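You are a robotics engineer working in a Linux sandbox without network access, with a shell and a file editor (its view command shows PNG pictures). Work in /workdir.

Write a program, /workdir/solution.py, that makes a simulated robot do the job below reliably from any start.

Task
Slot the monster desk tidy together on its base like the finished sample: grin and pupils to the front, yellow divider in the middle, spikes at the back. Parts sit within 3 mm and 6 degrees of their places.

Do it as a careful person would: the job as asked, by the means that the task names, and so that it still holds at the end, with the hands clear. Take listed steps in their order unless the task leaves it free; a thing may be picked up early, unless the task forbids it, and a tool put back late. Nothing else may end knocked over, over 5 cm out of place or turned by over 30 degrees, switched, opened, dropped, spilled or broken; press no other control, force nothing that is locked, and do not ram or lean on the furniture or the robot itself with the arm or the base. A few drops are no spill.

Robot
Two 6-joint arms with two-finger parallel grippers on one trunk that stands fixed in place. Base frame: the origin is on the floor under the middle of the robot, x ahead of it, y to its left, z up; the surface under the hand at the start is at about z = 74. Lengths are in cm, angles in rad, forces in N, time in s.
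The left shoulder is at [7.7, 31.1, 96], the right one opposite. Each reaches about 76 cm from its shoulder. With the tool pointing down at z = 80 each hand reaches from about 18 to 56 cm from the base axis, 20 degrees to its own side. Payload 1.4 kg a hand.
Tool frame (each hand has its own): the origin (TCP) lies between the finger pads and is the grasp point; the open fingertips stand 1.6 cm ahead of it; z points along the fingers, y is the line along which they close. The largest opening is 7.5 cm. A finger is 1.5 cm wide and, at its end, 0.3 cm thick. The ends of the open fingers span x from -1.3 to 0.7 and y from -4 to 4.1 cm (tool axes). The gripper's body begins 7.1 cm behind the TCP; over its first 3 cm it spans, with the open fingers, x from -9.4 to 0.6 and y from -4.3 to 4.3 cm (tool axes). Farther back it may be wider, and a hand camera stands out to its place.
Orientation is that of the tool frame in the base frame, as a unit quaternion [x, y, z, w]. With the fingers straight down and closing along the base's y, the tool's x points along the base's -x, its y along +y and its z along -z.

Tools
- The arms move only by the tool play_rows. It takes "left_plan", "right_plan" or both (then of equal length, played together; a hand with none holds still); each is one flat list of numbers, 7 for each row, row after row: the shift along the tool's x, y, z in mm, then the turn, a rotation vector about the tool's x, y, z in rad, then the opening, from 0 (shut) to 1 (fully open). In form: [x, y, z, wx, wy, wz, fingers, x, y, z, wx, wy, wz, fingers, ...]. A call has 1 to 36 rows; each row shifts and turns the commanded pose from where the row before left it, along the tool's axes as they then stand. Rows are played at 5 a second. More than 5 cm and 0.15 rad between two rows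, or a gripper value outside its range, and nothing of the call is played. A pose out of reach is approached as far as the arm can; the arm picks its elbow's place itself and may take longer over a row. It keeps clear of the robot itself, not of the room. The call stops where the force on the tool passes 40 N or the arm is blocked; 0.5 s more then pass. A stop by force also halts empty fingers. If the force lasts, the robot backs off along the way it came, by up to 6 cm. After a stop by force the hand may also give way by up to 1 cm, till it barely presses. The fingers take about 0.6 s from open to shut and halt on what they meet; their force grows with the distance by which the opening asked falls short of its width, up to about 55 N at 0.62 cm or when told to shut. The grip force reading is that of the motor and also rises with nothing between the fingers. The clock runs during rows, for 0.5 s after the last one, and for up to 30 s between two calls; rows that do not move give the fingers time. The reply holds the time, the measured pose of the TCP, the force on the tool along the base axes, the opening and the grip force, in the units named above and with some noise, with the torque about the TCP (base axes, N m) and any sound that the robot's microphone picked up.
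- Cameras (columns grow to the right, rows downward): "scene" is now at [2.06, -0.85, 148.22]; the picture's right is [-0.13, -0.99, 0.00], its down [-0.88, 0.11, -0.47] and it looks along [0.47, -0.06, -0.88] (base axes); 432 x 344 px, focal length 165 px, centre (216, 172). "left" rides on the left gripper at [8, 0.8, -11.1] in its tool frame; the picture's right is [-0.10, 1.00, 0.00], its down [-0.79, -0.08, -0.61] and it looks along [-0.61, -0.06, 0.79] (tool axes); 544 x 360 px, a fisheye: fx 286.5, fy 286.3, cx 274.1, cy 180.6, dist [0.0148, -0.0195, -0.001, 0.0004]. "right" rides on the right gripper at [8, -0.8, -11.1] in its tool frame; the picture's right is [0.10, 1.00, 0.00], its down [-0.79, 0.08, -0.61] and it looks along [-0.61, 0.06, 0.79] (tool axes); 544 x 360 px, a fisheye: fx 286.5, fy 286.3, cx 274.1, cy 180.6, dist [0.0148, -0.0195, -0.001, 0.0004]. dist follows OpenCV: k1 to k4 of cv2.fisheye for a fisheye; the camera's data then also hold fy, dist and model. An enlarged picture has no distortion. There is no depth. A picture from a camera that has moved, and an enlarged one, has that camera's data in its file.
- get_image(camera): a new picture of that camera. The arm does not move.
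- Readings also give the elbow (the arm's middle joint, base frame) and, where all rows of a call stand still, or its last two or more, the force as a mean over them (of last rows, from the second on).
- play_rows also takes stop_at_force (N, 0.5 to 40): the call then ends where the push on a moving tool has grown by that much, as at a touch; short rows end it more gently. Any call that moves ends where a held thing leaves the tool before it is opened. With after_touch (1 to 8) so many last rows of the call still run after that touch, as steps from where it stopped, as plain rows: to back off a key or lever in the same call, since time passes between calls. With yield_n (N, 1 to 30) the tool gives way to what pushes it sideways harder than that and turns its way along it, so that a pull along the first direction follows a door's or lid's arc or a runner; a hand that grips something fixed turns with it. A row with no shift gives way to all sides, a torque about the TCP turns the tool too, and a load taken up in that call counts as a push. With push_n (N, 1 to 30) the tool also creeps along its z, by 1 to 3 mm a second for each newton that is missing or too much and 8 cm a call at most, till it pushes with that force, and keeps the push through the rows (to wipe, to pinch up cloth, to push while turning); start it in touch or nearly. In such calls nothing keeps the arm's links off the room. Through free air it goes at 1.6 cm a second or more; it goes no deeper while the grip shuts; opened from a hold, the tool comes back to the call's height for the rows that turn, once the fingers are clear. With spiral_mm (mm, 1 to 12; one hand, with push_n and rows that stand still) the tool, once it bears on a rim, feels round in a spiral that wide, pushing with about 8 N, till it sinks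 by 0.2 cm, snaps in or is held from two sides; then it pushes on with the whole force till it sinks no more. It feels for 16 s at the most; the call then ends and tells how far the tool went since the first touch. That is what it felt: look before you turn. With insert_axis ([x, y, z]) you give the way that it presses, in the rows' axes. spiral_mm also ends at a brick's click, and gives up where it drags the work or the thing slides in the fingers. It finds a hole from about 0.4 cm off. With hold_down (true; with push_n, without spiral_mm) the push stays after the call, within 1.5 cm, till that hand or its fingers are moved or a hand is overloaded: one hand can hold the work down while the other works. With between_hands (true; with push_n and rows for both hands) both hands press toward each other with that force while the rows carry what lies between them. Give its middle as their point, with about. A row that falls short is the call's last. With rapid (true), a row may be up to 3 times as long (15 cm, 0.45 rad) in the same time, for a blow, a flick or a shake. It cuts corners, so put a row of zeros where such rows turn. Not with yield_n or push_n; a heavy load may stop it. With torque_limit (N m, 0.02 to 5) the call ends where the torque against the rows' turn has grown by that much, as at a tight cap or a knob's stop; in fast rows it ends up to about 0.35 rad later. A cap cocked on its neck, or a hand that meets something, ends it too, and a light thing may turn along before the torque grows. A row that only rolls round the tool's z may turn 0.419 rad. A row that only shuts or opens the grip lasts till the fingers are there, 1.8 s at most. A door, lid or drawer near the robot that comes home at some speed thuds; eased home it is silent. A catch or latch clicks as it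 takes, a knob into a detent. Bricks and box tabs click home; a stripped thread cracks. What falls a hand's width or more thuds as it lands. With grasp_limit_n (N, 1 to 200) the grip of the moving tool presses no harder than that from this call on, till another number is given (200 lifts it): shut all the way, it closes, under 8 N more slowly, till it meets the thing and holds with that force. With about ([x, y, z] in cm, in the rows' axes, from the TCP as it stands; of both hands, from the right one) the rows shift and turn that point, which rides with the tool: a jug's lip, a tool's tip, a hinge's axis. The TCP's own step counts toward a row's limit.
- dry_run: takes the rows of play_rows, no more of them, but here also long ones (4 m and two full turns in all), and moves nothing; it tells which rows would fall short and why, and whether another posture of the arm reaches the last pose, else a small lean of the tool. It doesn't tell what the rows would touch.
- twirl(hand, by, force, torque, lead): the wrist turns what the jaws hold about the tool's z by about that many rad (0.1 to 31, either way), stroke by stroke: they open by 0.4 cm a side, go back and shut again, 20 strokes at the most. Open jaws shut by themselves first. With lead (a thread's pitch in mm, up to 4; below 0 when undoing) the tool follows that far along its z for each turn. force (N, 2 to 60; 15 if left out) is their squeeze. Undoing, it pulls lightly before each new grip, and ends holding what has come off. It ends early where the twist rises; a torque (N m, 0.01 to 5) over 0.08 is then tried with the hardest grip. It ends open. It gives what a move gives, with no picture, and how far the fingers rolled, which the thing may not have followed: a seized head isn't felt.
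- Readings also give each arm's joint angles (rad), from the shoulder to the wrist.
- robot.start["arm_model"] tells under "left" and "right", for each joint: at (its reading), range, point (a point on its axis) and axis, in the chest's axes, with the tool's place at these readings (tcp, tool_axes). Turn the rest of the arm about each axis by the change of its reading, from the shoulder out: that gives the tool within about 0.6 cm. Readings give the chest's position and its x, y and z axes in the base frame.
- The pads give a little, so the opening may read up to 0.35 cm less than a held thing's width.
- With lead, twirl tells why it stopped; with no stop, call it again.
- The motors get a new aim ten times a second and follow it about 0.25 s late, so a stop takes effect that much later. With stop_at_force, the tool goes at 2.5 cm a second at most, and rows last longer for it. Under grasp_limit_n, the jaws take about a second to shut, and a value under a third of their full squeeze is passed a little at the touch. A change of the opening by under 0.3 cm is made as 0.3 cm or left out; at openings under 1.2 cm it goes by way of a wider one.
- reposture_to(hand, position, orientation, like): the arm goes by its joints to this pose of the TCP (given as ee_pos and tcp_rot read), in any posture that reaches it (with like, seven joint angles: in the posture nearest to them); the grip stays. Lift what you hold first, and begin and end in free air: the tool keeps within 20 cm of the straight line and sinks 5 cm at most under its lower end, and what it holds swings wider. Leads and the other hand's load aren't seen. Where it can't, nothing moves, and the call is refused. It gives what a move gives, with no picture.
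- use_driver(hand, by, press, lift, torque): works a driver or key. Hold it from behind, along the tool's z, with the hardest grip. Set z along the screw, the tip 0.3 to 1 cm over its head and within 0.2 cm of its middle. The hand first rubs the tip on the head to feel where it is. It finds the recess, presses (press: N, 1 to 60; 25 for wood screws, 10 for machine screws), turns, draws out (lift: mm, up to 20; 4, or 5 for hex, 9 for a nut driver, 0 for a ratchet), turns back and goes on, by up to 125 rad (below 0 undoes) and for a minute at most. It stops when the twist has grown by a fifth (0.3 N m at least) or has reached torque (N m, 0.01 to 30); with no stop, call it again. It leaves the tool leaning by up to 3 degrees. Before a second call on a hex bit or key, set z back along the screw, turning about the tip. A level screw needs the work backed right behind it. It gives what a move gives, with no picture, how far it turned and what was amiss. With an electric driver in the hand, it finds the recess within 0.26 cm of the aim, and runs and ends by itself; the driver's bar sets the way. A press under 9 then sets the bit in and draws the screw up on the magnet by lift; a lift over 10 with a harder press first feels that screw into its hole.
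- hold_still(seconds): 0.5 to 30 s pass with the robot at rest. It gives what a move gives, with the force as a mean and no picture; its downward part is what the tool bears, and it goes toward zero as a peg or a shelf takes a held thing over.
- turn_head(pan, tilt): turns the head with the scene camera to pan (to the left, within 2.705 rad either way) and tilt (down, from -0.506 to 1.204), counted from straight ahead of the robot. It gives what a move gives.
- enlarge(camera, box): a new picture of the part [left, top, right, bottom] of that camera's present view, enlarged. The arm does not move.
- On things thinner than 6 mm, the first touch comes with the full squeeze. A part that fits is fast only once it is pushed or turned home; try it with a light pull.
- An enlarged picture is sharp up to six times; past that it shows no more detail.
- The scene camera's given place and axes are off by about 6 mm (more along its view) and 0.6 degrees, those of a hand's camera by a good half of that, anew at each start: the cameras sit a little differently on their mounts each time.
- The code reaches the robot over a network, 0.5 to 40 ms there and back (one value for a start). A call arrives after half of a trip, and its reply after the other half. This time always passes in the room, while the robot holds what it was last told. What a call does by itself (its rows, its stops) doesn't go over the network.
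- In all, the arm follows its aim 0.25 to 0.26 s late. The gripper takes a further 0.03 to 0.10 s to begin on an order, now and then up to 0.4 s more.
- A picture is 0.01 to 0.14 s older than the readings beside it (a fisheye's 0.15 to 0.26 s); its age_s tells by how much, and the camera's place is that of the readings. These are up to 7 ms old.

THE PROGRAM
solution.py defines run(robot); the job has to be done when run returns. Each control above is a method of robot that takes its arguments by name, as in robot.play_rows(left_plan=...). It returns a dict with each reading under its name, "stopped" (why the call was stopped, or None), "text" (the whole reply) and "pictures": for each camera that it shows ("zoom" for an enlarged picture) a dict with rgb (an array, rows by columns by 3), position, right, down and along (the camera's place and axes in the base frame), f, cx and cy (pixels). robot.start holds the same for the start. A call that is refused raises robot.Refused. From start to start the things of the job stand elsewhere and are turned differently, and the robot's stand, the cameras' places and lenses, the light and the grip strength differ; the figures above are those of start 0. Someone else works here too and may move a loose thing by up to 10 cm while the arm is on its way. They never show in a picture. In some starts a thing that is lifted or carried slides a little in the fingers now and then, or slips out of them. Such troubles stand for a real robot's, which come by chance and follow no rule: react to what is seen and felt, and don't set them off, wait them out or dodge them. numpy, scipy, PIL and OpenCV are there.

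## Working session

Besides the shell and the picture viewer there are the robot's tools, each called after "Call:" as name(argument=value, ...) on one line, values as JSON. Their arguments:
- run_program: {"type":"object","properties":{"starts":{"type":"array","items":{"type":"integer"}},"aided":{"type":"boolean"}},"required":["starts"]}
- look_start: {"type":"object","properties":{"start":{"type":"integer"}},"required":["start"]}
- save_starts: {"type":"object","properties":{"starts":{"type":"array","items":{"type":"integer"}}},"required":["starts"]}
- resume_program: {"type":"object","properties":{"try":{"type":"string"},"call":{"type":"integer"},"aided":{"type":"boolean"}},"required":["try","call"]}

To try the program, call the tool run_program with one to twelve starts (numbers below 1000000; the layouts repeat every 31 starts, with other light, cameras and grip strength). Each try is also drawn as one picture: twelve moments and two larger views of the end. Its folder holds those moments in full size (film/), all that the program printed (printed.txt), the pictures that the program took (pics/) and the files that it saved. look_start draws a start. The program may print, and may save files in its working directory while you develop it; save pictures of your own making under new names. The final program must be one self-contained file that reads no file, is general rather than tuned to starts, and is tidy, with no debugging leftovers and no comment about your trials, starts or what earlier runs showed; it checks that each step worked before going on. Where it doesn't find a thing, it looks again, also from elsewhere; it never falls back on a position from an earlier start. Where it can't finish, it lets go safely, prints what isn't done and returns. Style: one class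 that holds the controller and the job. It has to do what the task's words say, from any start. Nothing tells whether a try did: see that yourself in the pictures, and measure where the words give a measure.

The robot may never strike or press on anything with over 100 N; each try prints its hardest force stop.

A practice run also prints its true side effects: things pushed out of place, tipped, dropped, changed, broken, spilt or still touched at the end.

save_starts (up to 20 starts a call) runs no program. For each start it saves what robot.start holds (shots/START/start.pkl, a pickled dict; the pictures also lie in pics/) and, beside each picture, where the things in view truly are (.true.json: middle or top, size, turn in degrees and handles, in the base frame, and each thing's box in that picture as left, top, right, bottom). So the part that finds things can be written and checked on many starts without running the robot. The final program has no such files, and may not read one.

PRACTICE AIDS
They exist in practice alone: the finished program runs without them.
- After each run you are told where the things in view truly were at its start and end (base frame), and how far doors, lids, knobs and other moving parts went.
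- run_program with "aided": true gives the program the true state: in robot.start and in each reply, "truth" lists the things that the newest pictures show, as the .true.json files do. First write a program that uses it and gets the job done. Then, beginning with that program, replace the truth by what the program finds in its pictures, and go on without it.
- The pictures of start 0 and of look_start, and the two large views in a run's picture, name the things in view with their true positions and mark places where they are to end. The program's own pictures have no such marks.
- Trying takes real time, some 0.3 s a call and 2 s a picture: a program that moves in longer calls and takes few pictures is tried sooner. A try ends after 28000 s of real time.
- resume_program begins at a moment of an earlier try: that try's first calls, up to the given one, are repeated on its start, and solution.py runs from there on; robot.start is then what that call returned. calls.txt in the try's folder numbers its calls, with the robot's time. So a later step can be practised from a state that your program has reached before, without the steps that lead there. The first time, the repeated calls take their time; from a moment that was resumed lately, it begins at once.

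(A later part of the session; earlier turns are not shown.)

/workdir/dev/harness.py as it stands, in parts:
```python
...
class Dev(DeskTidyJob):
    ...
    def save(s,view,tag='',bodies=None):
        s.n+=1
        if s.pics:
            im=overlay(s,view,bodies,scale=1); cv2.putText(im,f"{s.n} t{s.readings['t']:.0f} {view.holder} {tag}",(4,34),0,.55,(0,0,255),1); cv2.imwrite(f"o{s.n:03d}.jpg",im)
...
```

View /workdir/runs/061_start5049/film.png

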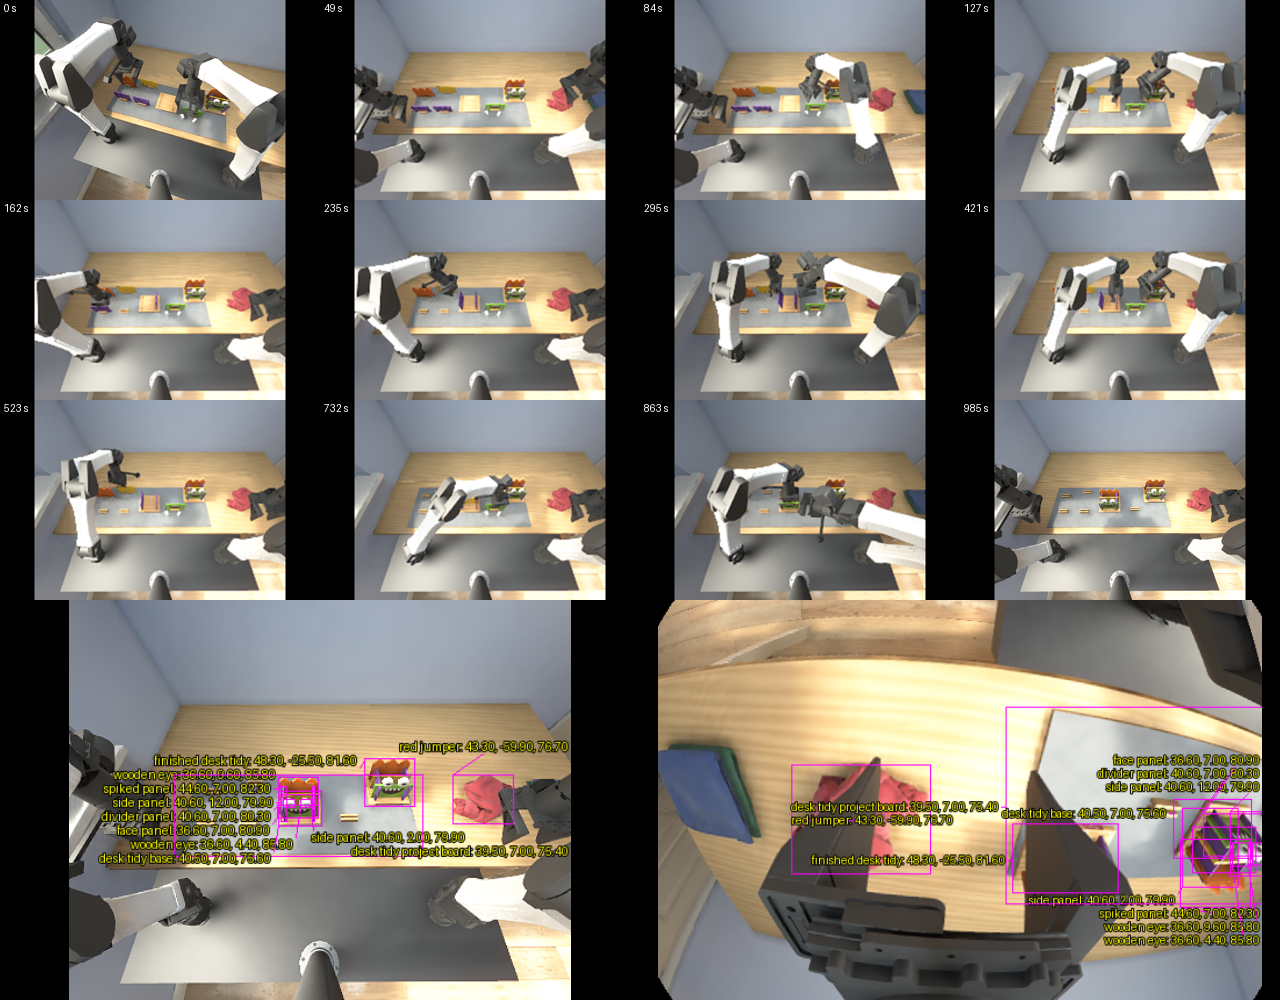

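View /workdir/runs/061_start5027/film.png

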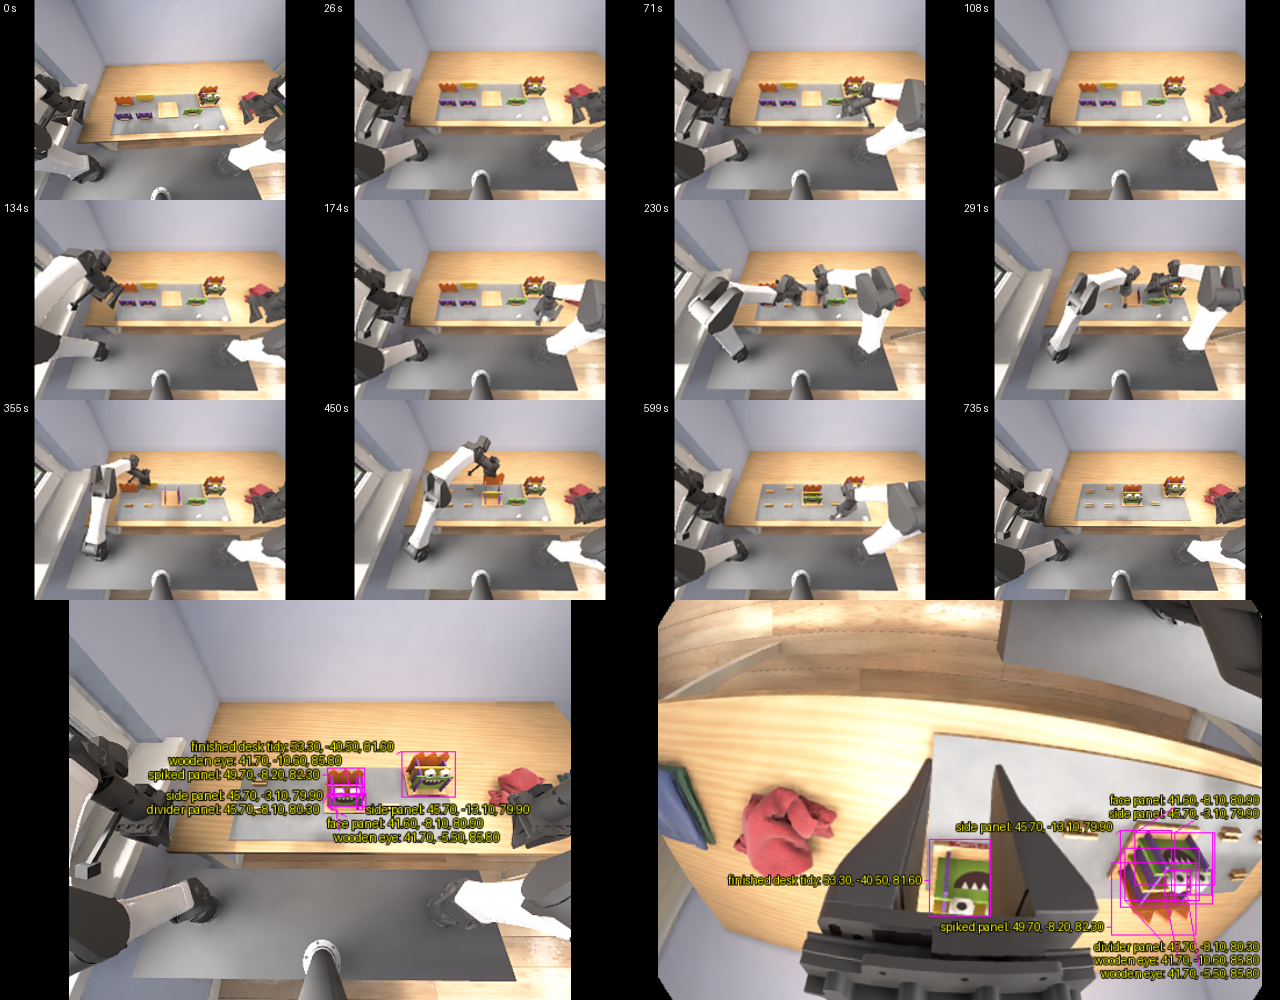

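```bash
cd /workdir; for d in runs/060_* runs/061_*; do echo "$d: $(tr '\n' '|' < $d/printed.txt)"; done; ls runs/061_start5027 runs/061_start5027/film
```

```text
runs/060_start5022: The desk tidy is complete.|
runs/060_start5026: The desk tidy is complete.|
runs/060_start5029: The desk tidy is complete.|
runs/060_start5034: The desk tidy is complete.|
runs/060_start5037: The desk tidy is complete.|
runs/060_start5039: The desk tidy is complete.|
runs/060_start5040: The desk tidy is complete.|
runs/060_start5044: The desk tidy is complete.|
runs/061_start5023: The desk tidy is complete.|
runs/061_start5027: Setback: the divider is not where it was.|The desk tidy is complete.|
runs/061_start5032: The desk tidy is complete.|
runs/061_start5036: The desk tidy is complete.|
runs/061_start5041: The desk tidy is complete.|
runs/061_start5046: The desk tidy is complete.|
runs/061_start5049: The desk tidy is complete.|
runs/061_start5051: The desk tidy is complete.|
runs/061_start5027:
calls.txt
film
film.png
pics
printed.txt
solution.py

runs/061_start5027/film:
00_0s.png
01_26s.png
02_71s.png
03_108s.png
04_134s.png
05_174s.png
06_230s.png
07_291s.png
08_355s.png
09_450s.png
10_599s.png
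11_735s.png
```

```bash
cd /workdir; ls runs/061_start5049/pics | grep -v json | tail -8; echo; grep -n "not where it was" -B22 -A6 solution.py | head -90; echo; awk '{ if (1) print }' runs/061_start5027/calls.txt | cut -c1-90 | awk -F'[ :]+' '{print}' | sed -n '195,262p'
```

```text
636_zoom.png
638_zoom.png
640_zoom.png
642_zoom.png
647_zoom.png
648_zoom.png
653_zoom.png
655_zoom.png

1685-
1686-    def occupant(self, seat):
1687-        fit = self.misfit(seat)
1688-        seated = fit.distance < 0.28 and fit.angle < 4 * DEGREE and not fit.body.holder
1689-        return fit.body if seated else None
1690-
1691-    def loose(self, kind):
1692-        seated = [self.occupant(seat) for seat in SEATS]
1693-        return [body for body in self.named(kind) if not any(body is other for other in seated)]
1694-
1695-    # ---------------------------------------------------------------- handling
1696-
1697-    def approach(self, hand, body, grasp):
1698-        """Brings the open fingers round a part, looking again on the way."""
1699-        hold = self.holds([grasp], taking=True)[0]
1700-        self.play(hand, opening=grasp.opening, still=1)
1701-        self.travel(hand, self.backed_off(body.pose @ hold))
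1702-        for back in (4.5, 2.9) if grasp.firm else (4.5, 2.0, 0.9):
1703-            self.steer(hand, self.backed_off(body.pose @ hold, back), min(0.2, back / 14), 2)
1704-            if not self.look(hand, body):
1705-                if not body.holder:
1706-                    self.examine(body)
1707:                raise Trouble(f"the {body.kind} is not where it was")
1708-        self.steer(hand, self.backed_off(body.pose @ hold, back), back / 12, 3)
1709-        if self.steer(hand, body.pose @ hold, 0.12, 3) > 0.7:
1710-            raise Trouble(f"the {hand} hand cannot get at the {body.kind}")
1711-
1712-    def take(self, hand, body, grasp):
1713-        """Picks a part up, or takes it from the other hand.

195 382.3 s enlarge
196 383.8 s play_rows
197 383.8 s enlarge
198 384.2 s enlarge
199 385.7 s play_rows
200 385.7 s enlarge
201 386.2 s enlarge
202 388.2 s play_rows
203 388.3 s enlarge
204 388.8 s enlarge
205 390.3 s play_rows
206 390.3 s enlarge
207 391.7 s play_rows
208 391.7 s enlarge
209 393.5 s play_rows
210 393.5 s enlarge
211 395.1 s play_rows
212 395.1 s enlarge
213 395.6 s enlarge
214 397.1 s play_rows
215 397.1 s enlarge
216 397.5 s enlarge
217 399.0 s play_rows
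218 399.0 s enlarge
219 399.4 s enlarge
220 400.9 s play_rows
221 400.9 s enlarge
222 402.2 s play_rows
223 402.2 s enlarge
224 403.9 s play_rows
225 403.9 s enlarge
226 405.6 s play_rows
227 405.6 s enlarge
228 406.7 s play_rows
229 406.7 s enlarge
230 408.2 s play_rows
231 408.2 s enlarge
232 409.9 s play_rows
233 411.3 s play_rows
234 412.4 s play_rows
235 414.5 s play_rows
236 414.5 s enlarge
237 415.1 s enlarge
238 421.9 s play_rows
239 422.6 s play_rows
240 423.8 s play_rows
241 431.4 s play_rows
242 432.3 s play_rows
243 432.4 s enlarge
244 434.6 s play_rows
245 435.7 s play_rows
246 435.7 s enlarge
247 437.9 s play_rows
248 438.8 s play_rows
249 441.1 s play_rows
250 443.1 s play_rows
251 443.1 s enlarge
252 450.4 s play_rows
253 456.7 s play_rows
254 456.7 s enlarge
255 457.6 s enlarge
256 459.6 s play_rows
257 459.6 s enlarge
258 460.1 s enlarge
259 461.6 s play_rows
260 461.6 s enlarge
261 462.1 s enlarge
262 463.6 s play_rows
```

```bash
cd /workdir; sed -n '150,196p' runs/061_start5027/calls.txt | paste - - - ; ls runs/061_start5027/pics | grep -v json | sed -n '1,400p' | awk -F_ '$1>=170 && $1<=225' | tr '\n' ' '
python3 - <<'E'
from PIL import Image
import glob
fs=sorted(glob.glob('runs/061_start5049/pics/*.png'))[-4:]
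ims=[Image.open(f).convert('RGB') for f in fs]
print([(f,i.size) for f,i in zip(fs,ims)])
W=sum(int(i.width*400/i.height) for i in ims)
o=Image.new('RGB',(W,400));x=0
for i in ims:
    j=i.resize((int(i.width*400/i.height),400));o.paste(j,(x,0));x+=j.width
o.save('v/end5049.png')
E
```

```text
150 298.3 s enlarge	151 302.5 s play_rows	152 303.6 s play_rows
153 312.4 s play_rows	154 313.1 s play_rows	155 314.1 s play_rows
156 314.1 s enlarge	157 324.6 s play_rows	158 324.6 s enlarge
159 329.7 s play_rows	160 329.7 s enlarge	161 334.7 s play_rows
162 335.7 s turn_head	163 335.7 s get_image	164 335.8 s enlarge
165 335.9 s enlarge	166 336.0 s enlarge	167 336.0 s enlarge
168 336.1 s enlarge	169 336.2 s enlarge	170 337.6 s play_rows
171 345.6 s play_rows	172 347.9 s play_rows	173 348.9 s play_rows
174 349.8 s play_rows	175 349.8 s enlarge	176 352.1 s play_rows
177 353.3 s play_rows	178 353.3 s enlarge	179 355.4 s play_rows
180 356.4 s play_rows	181 357.3 s play_rows	182 359.4 s play_rows
183 361.4 s play_rows	184 362.5 s play_rows	185 362.5 s enlarge
186 363.9 s play_rows	187 370.7 s play_rows	188 377.4 s play_rows
189 377.4 s enlarge	190 378.3 s enlarge	191 380.3 s play_rows
192 380.3 s enlarge	193 381.8 s play_rows	194 381.8 s enlarge
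195 382.3 s enlarge	196 383.8 s play_rows	
171_zoom.png 176_zoom.png 177_zoom.png 184_zoom.png 186_zoom.png 189_zoom.png 192_scene.png 193_zoom.png 194_zoom.png 195_zoom.png 196_zoom.png 197_zoom.png 198_zoom.png 204_zoom.png 207_zoom.png 215_zoom.png 220_zoom.png 221_zoom.png 223_zoom.png 225_zoom.png [('runs/061_start5049/pics/647_zoom.png', (544, 544)), ('runs/061_start5049/pics/648_zoom.png', (544, 544)), ('runs/061_start5049/pics/653_zoom.png', (544, 544)), ('runs/061_start5049/pics/655_zoom.png', (544, 544))]
```

View /workdir/v/end5049.png

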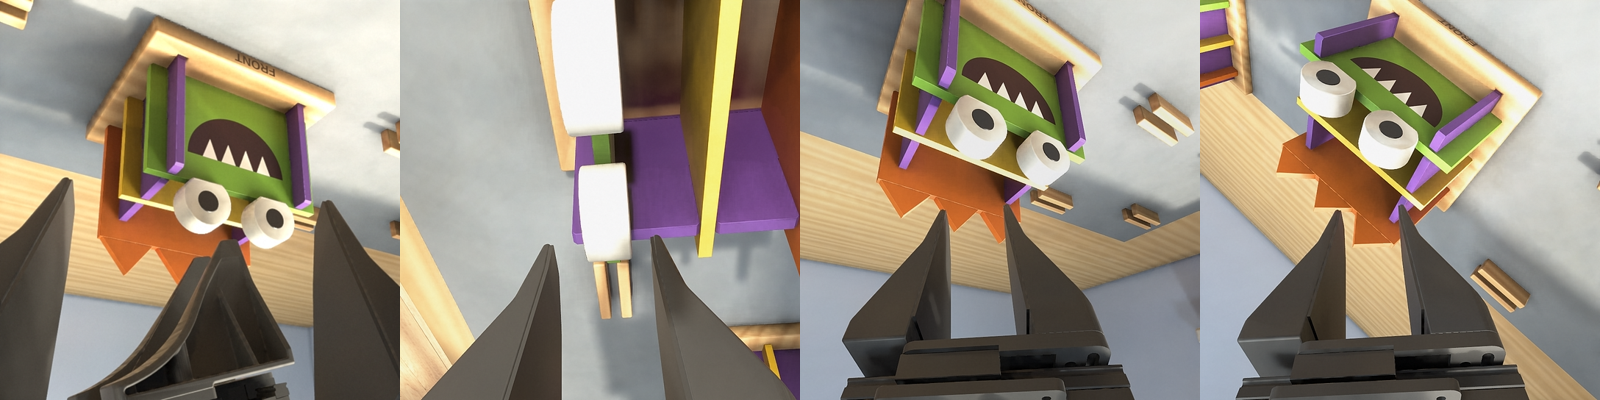

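```bash
cd /workdir; python3 - <<'E'
from PIL import Image
fs=[f'runs/061_start5027/pics/{n}_zoom.png' for n in (184,186,189,204)]
ims=[Image.open(f).convert('RGB') for f in fs]
W=sum(int(i.width*400/i.height) for i in ims)
o=Image.new('RGB',(W,400));x=0
for i in ims:
    j=i.resize((int(i.width*400/i.height),400));o.paste(j,(x,0));x+=j.width
o.save('v/sb5027.png')
E
cmp solution.py bak/solution_060.py && cmp solution.py runs/061_start5027/solution.py && echo unchanged; grep -c "^class " solution.py; grep -n "^class \|^def run" solution.py; grep -n "open(\|pickle\|truth\|imread\|np.load" solution.py
```

```text
unchanged
2
491:class Trouble(Exception):
495:class DeskTidyJob:
2097:def run(robot):
```

View /workdir/v/sb5027.png

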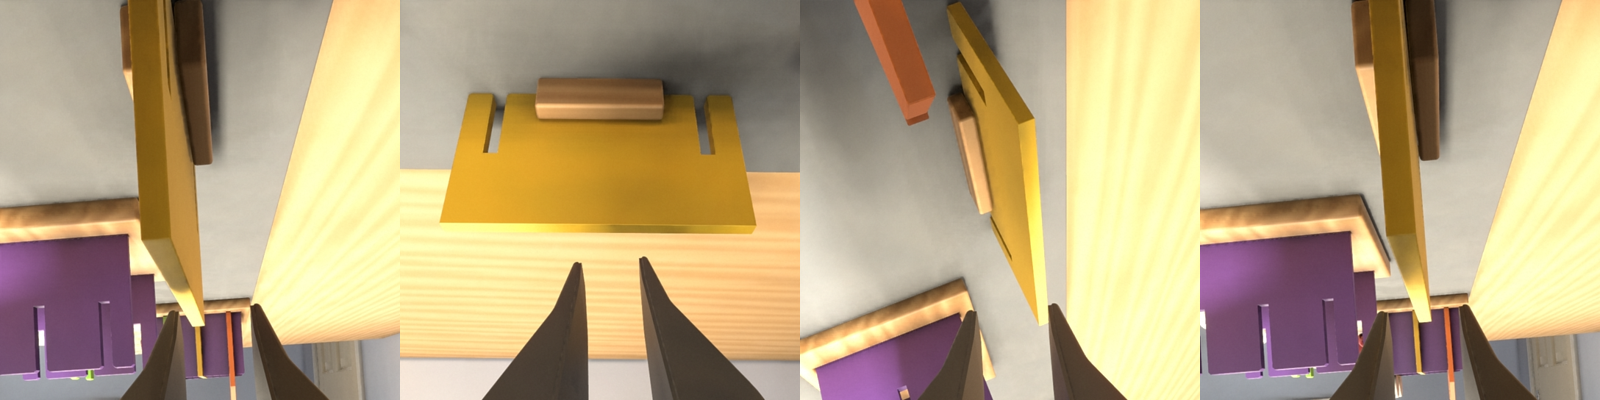

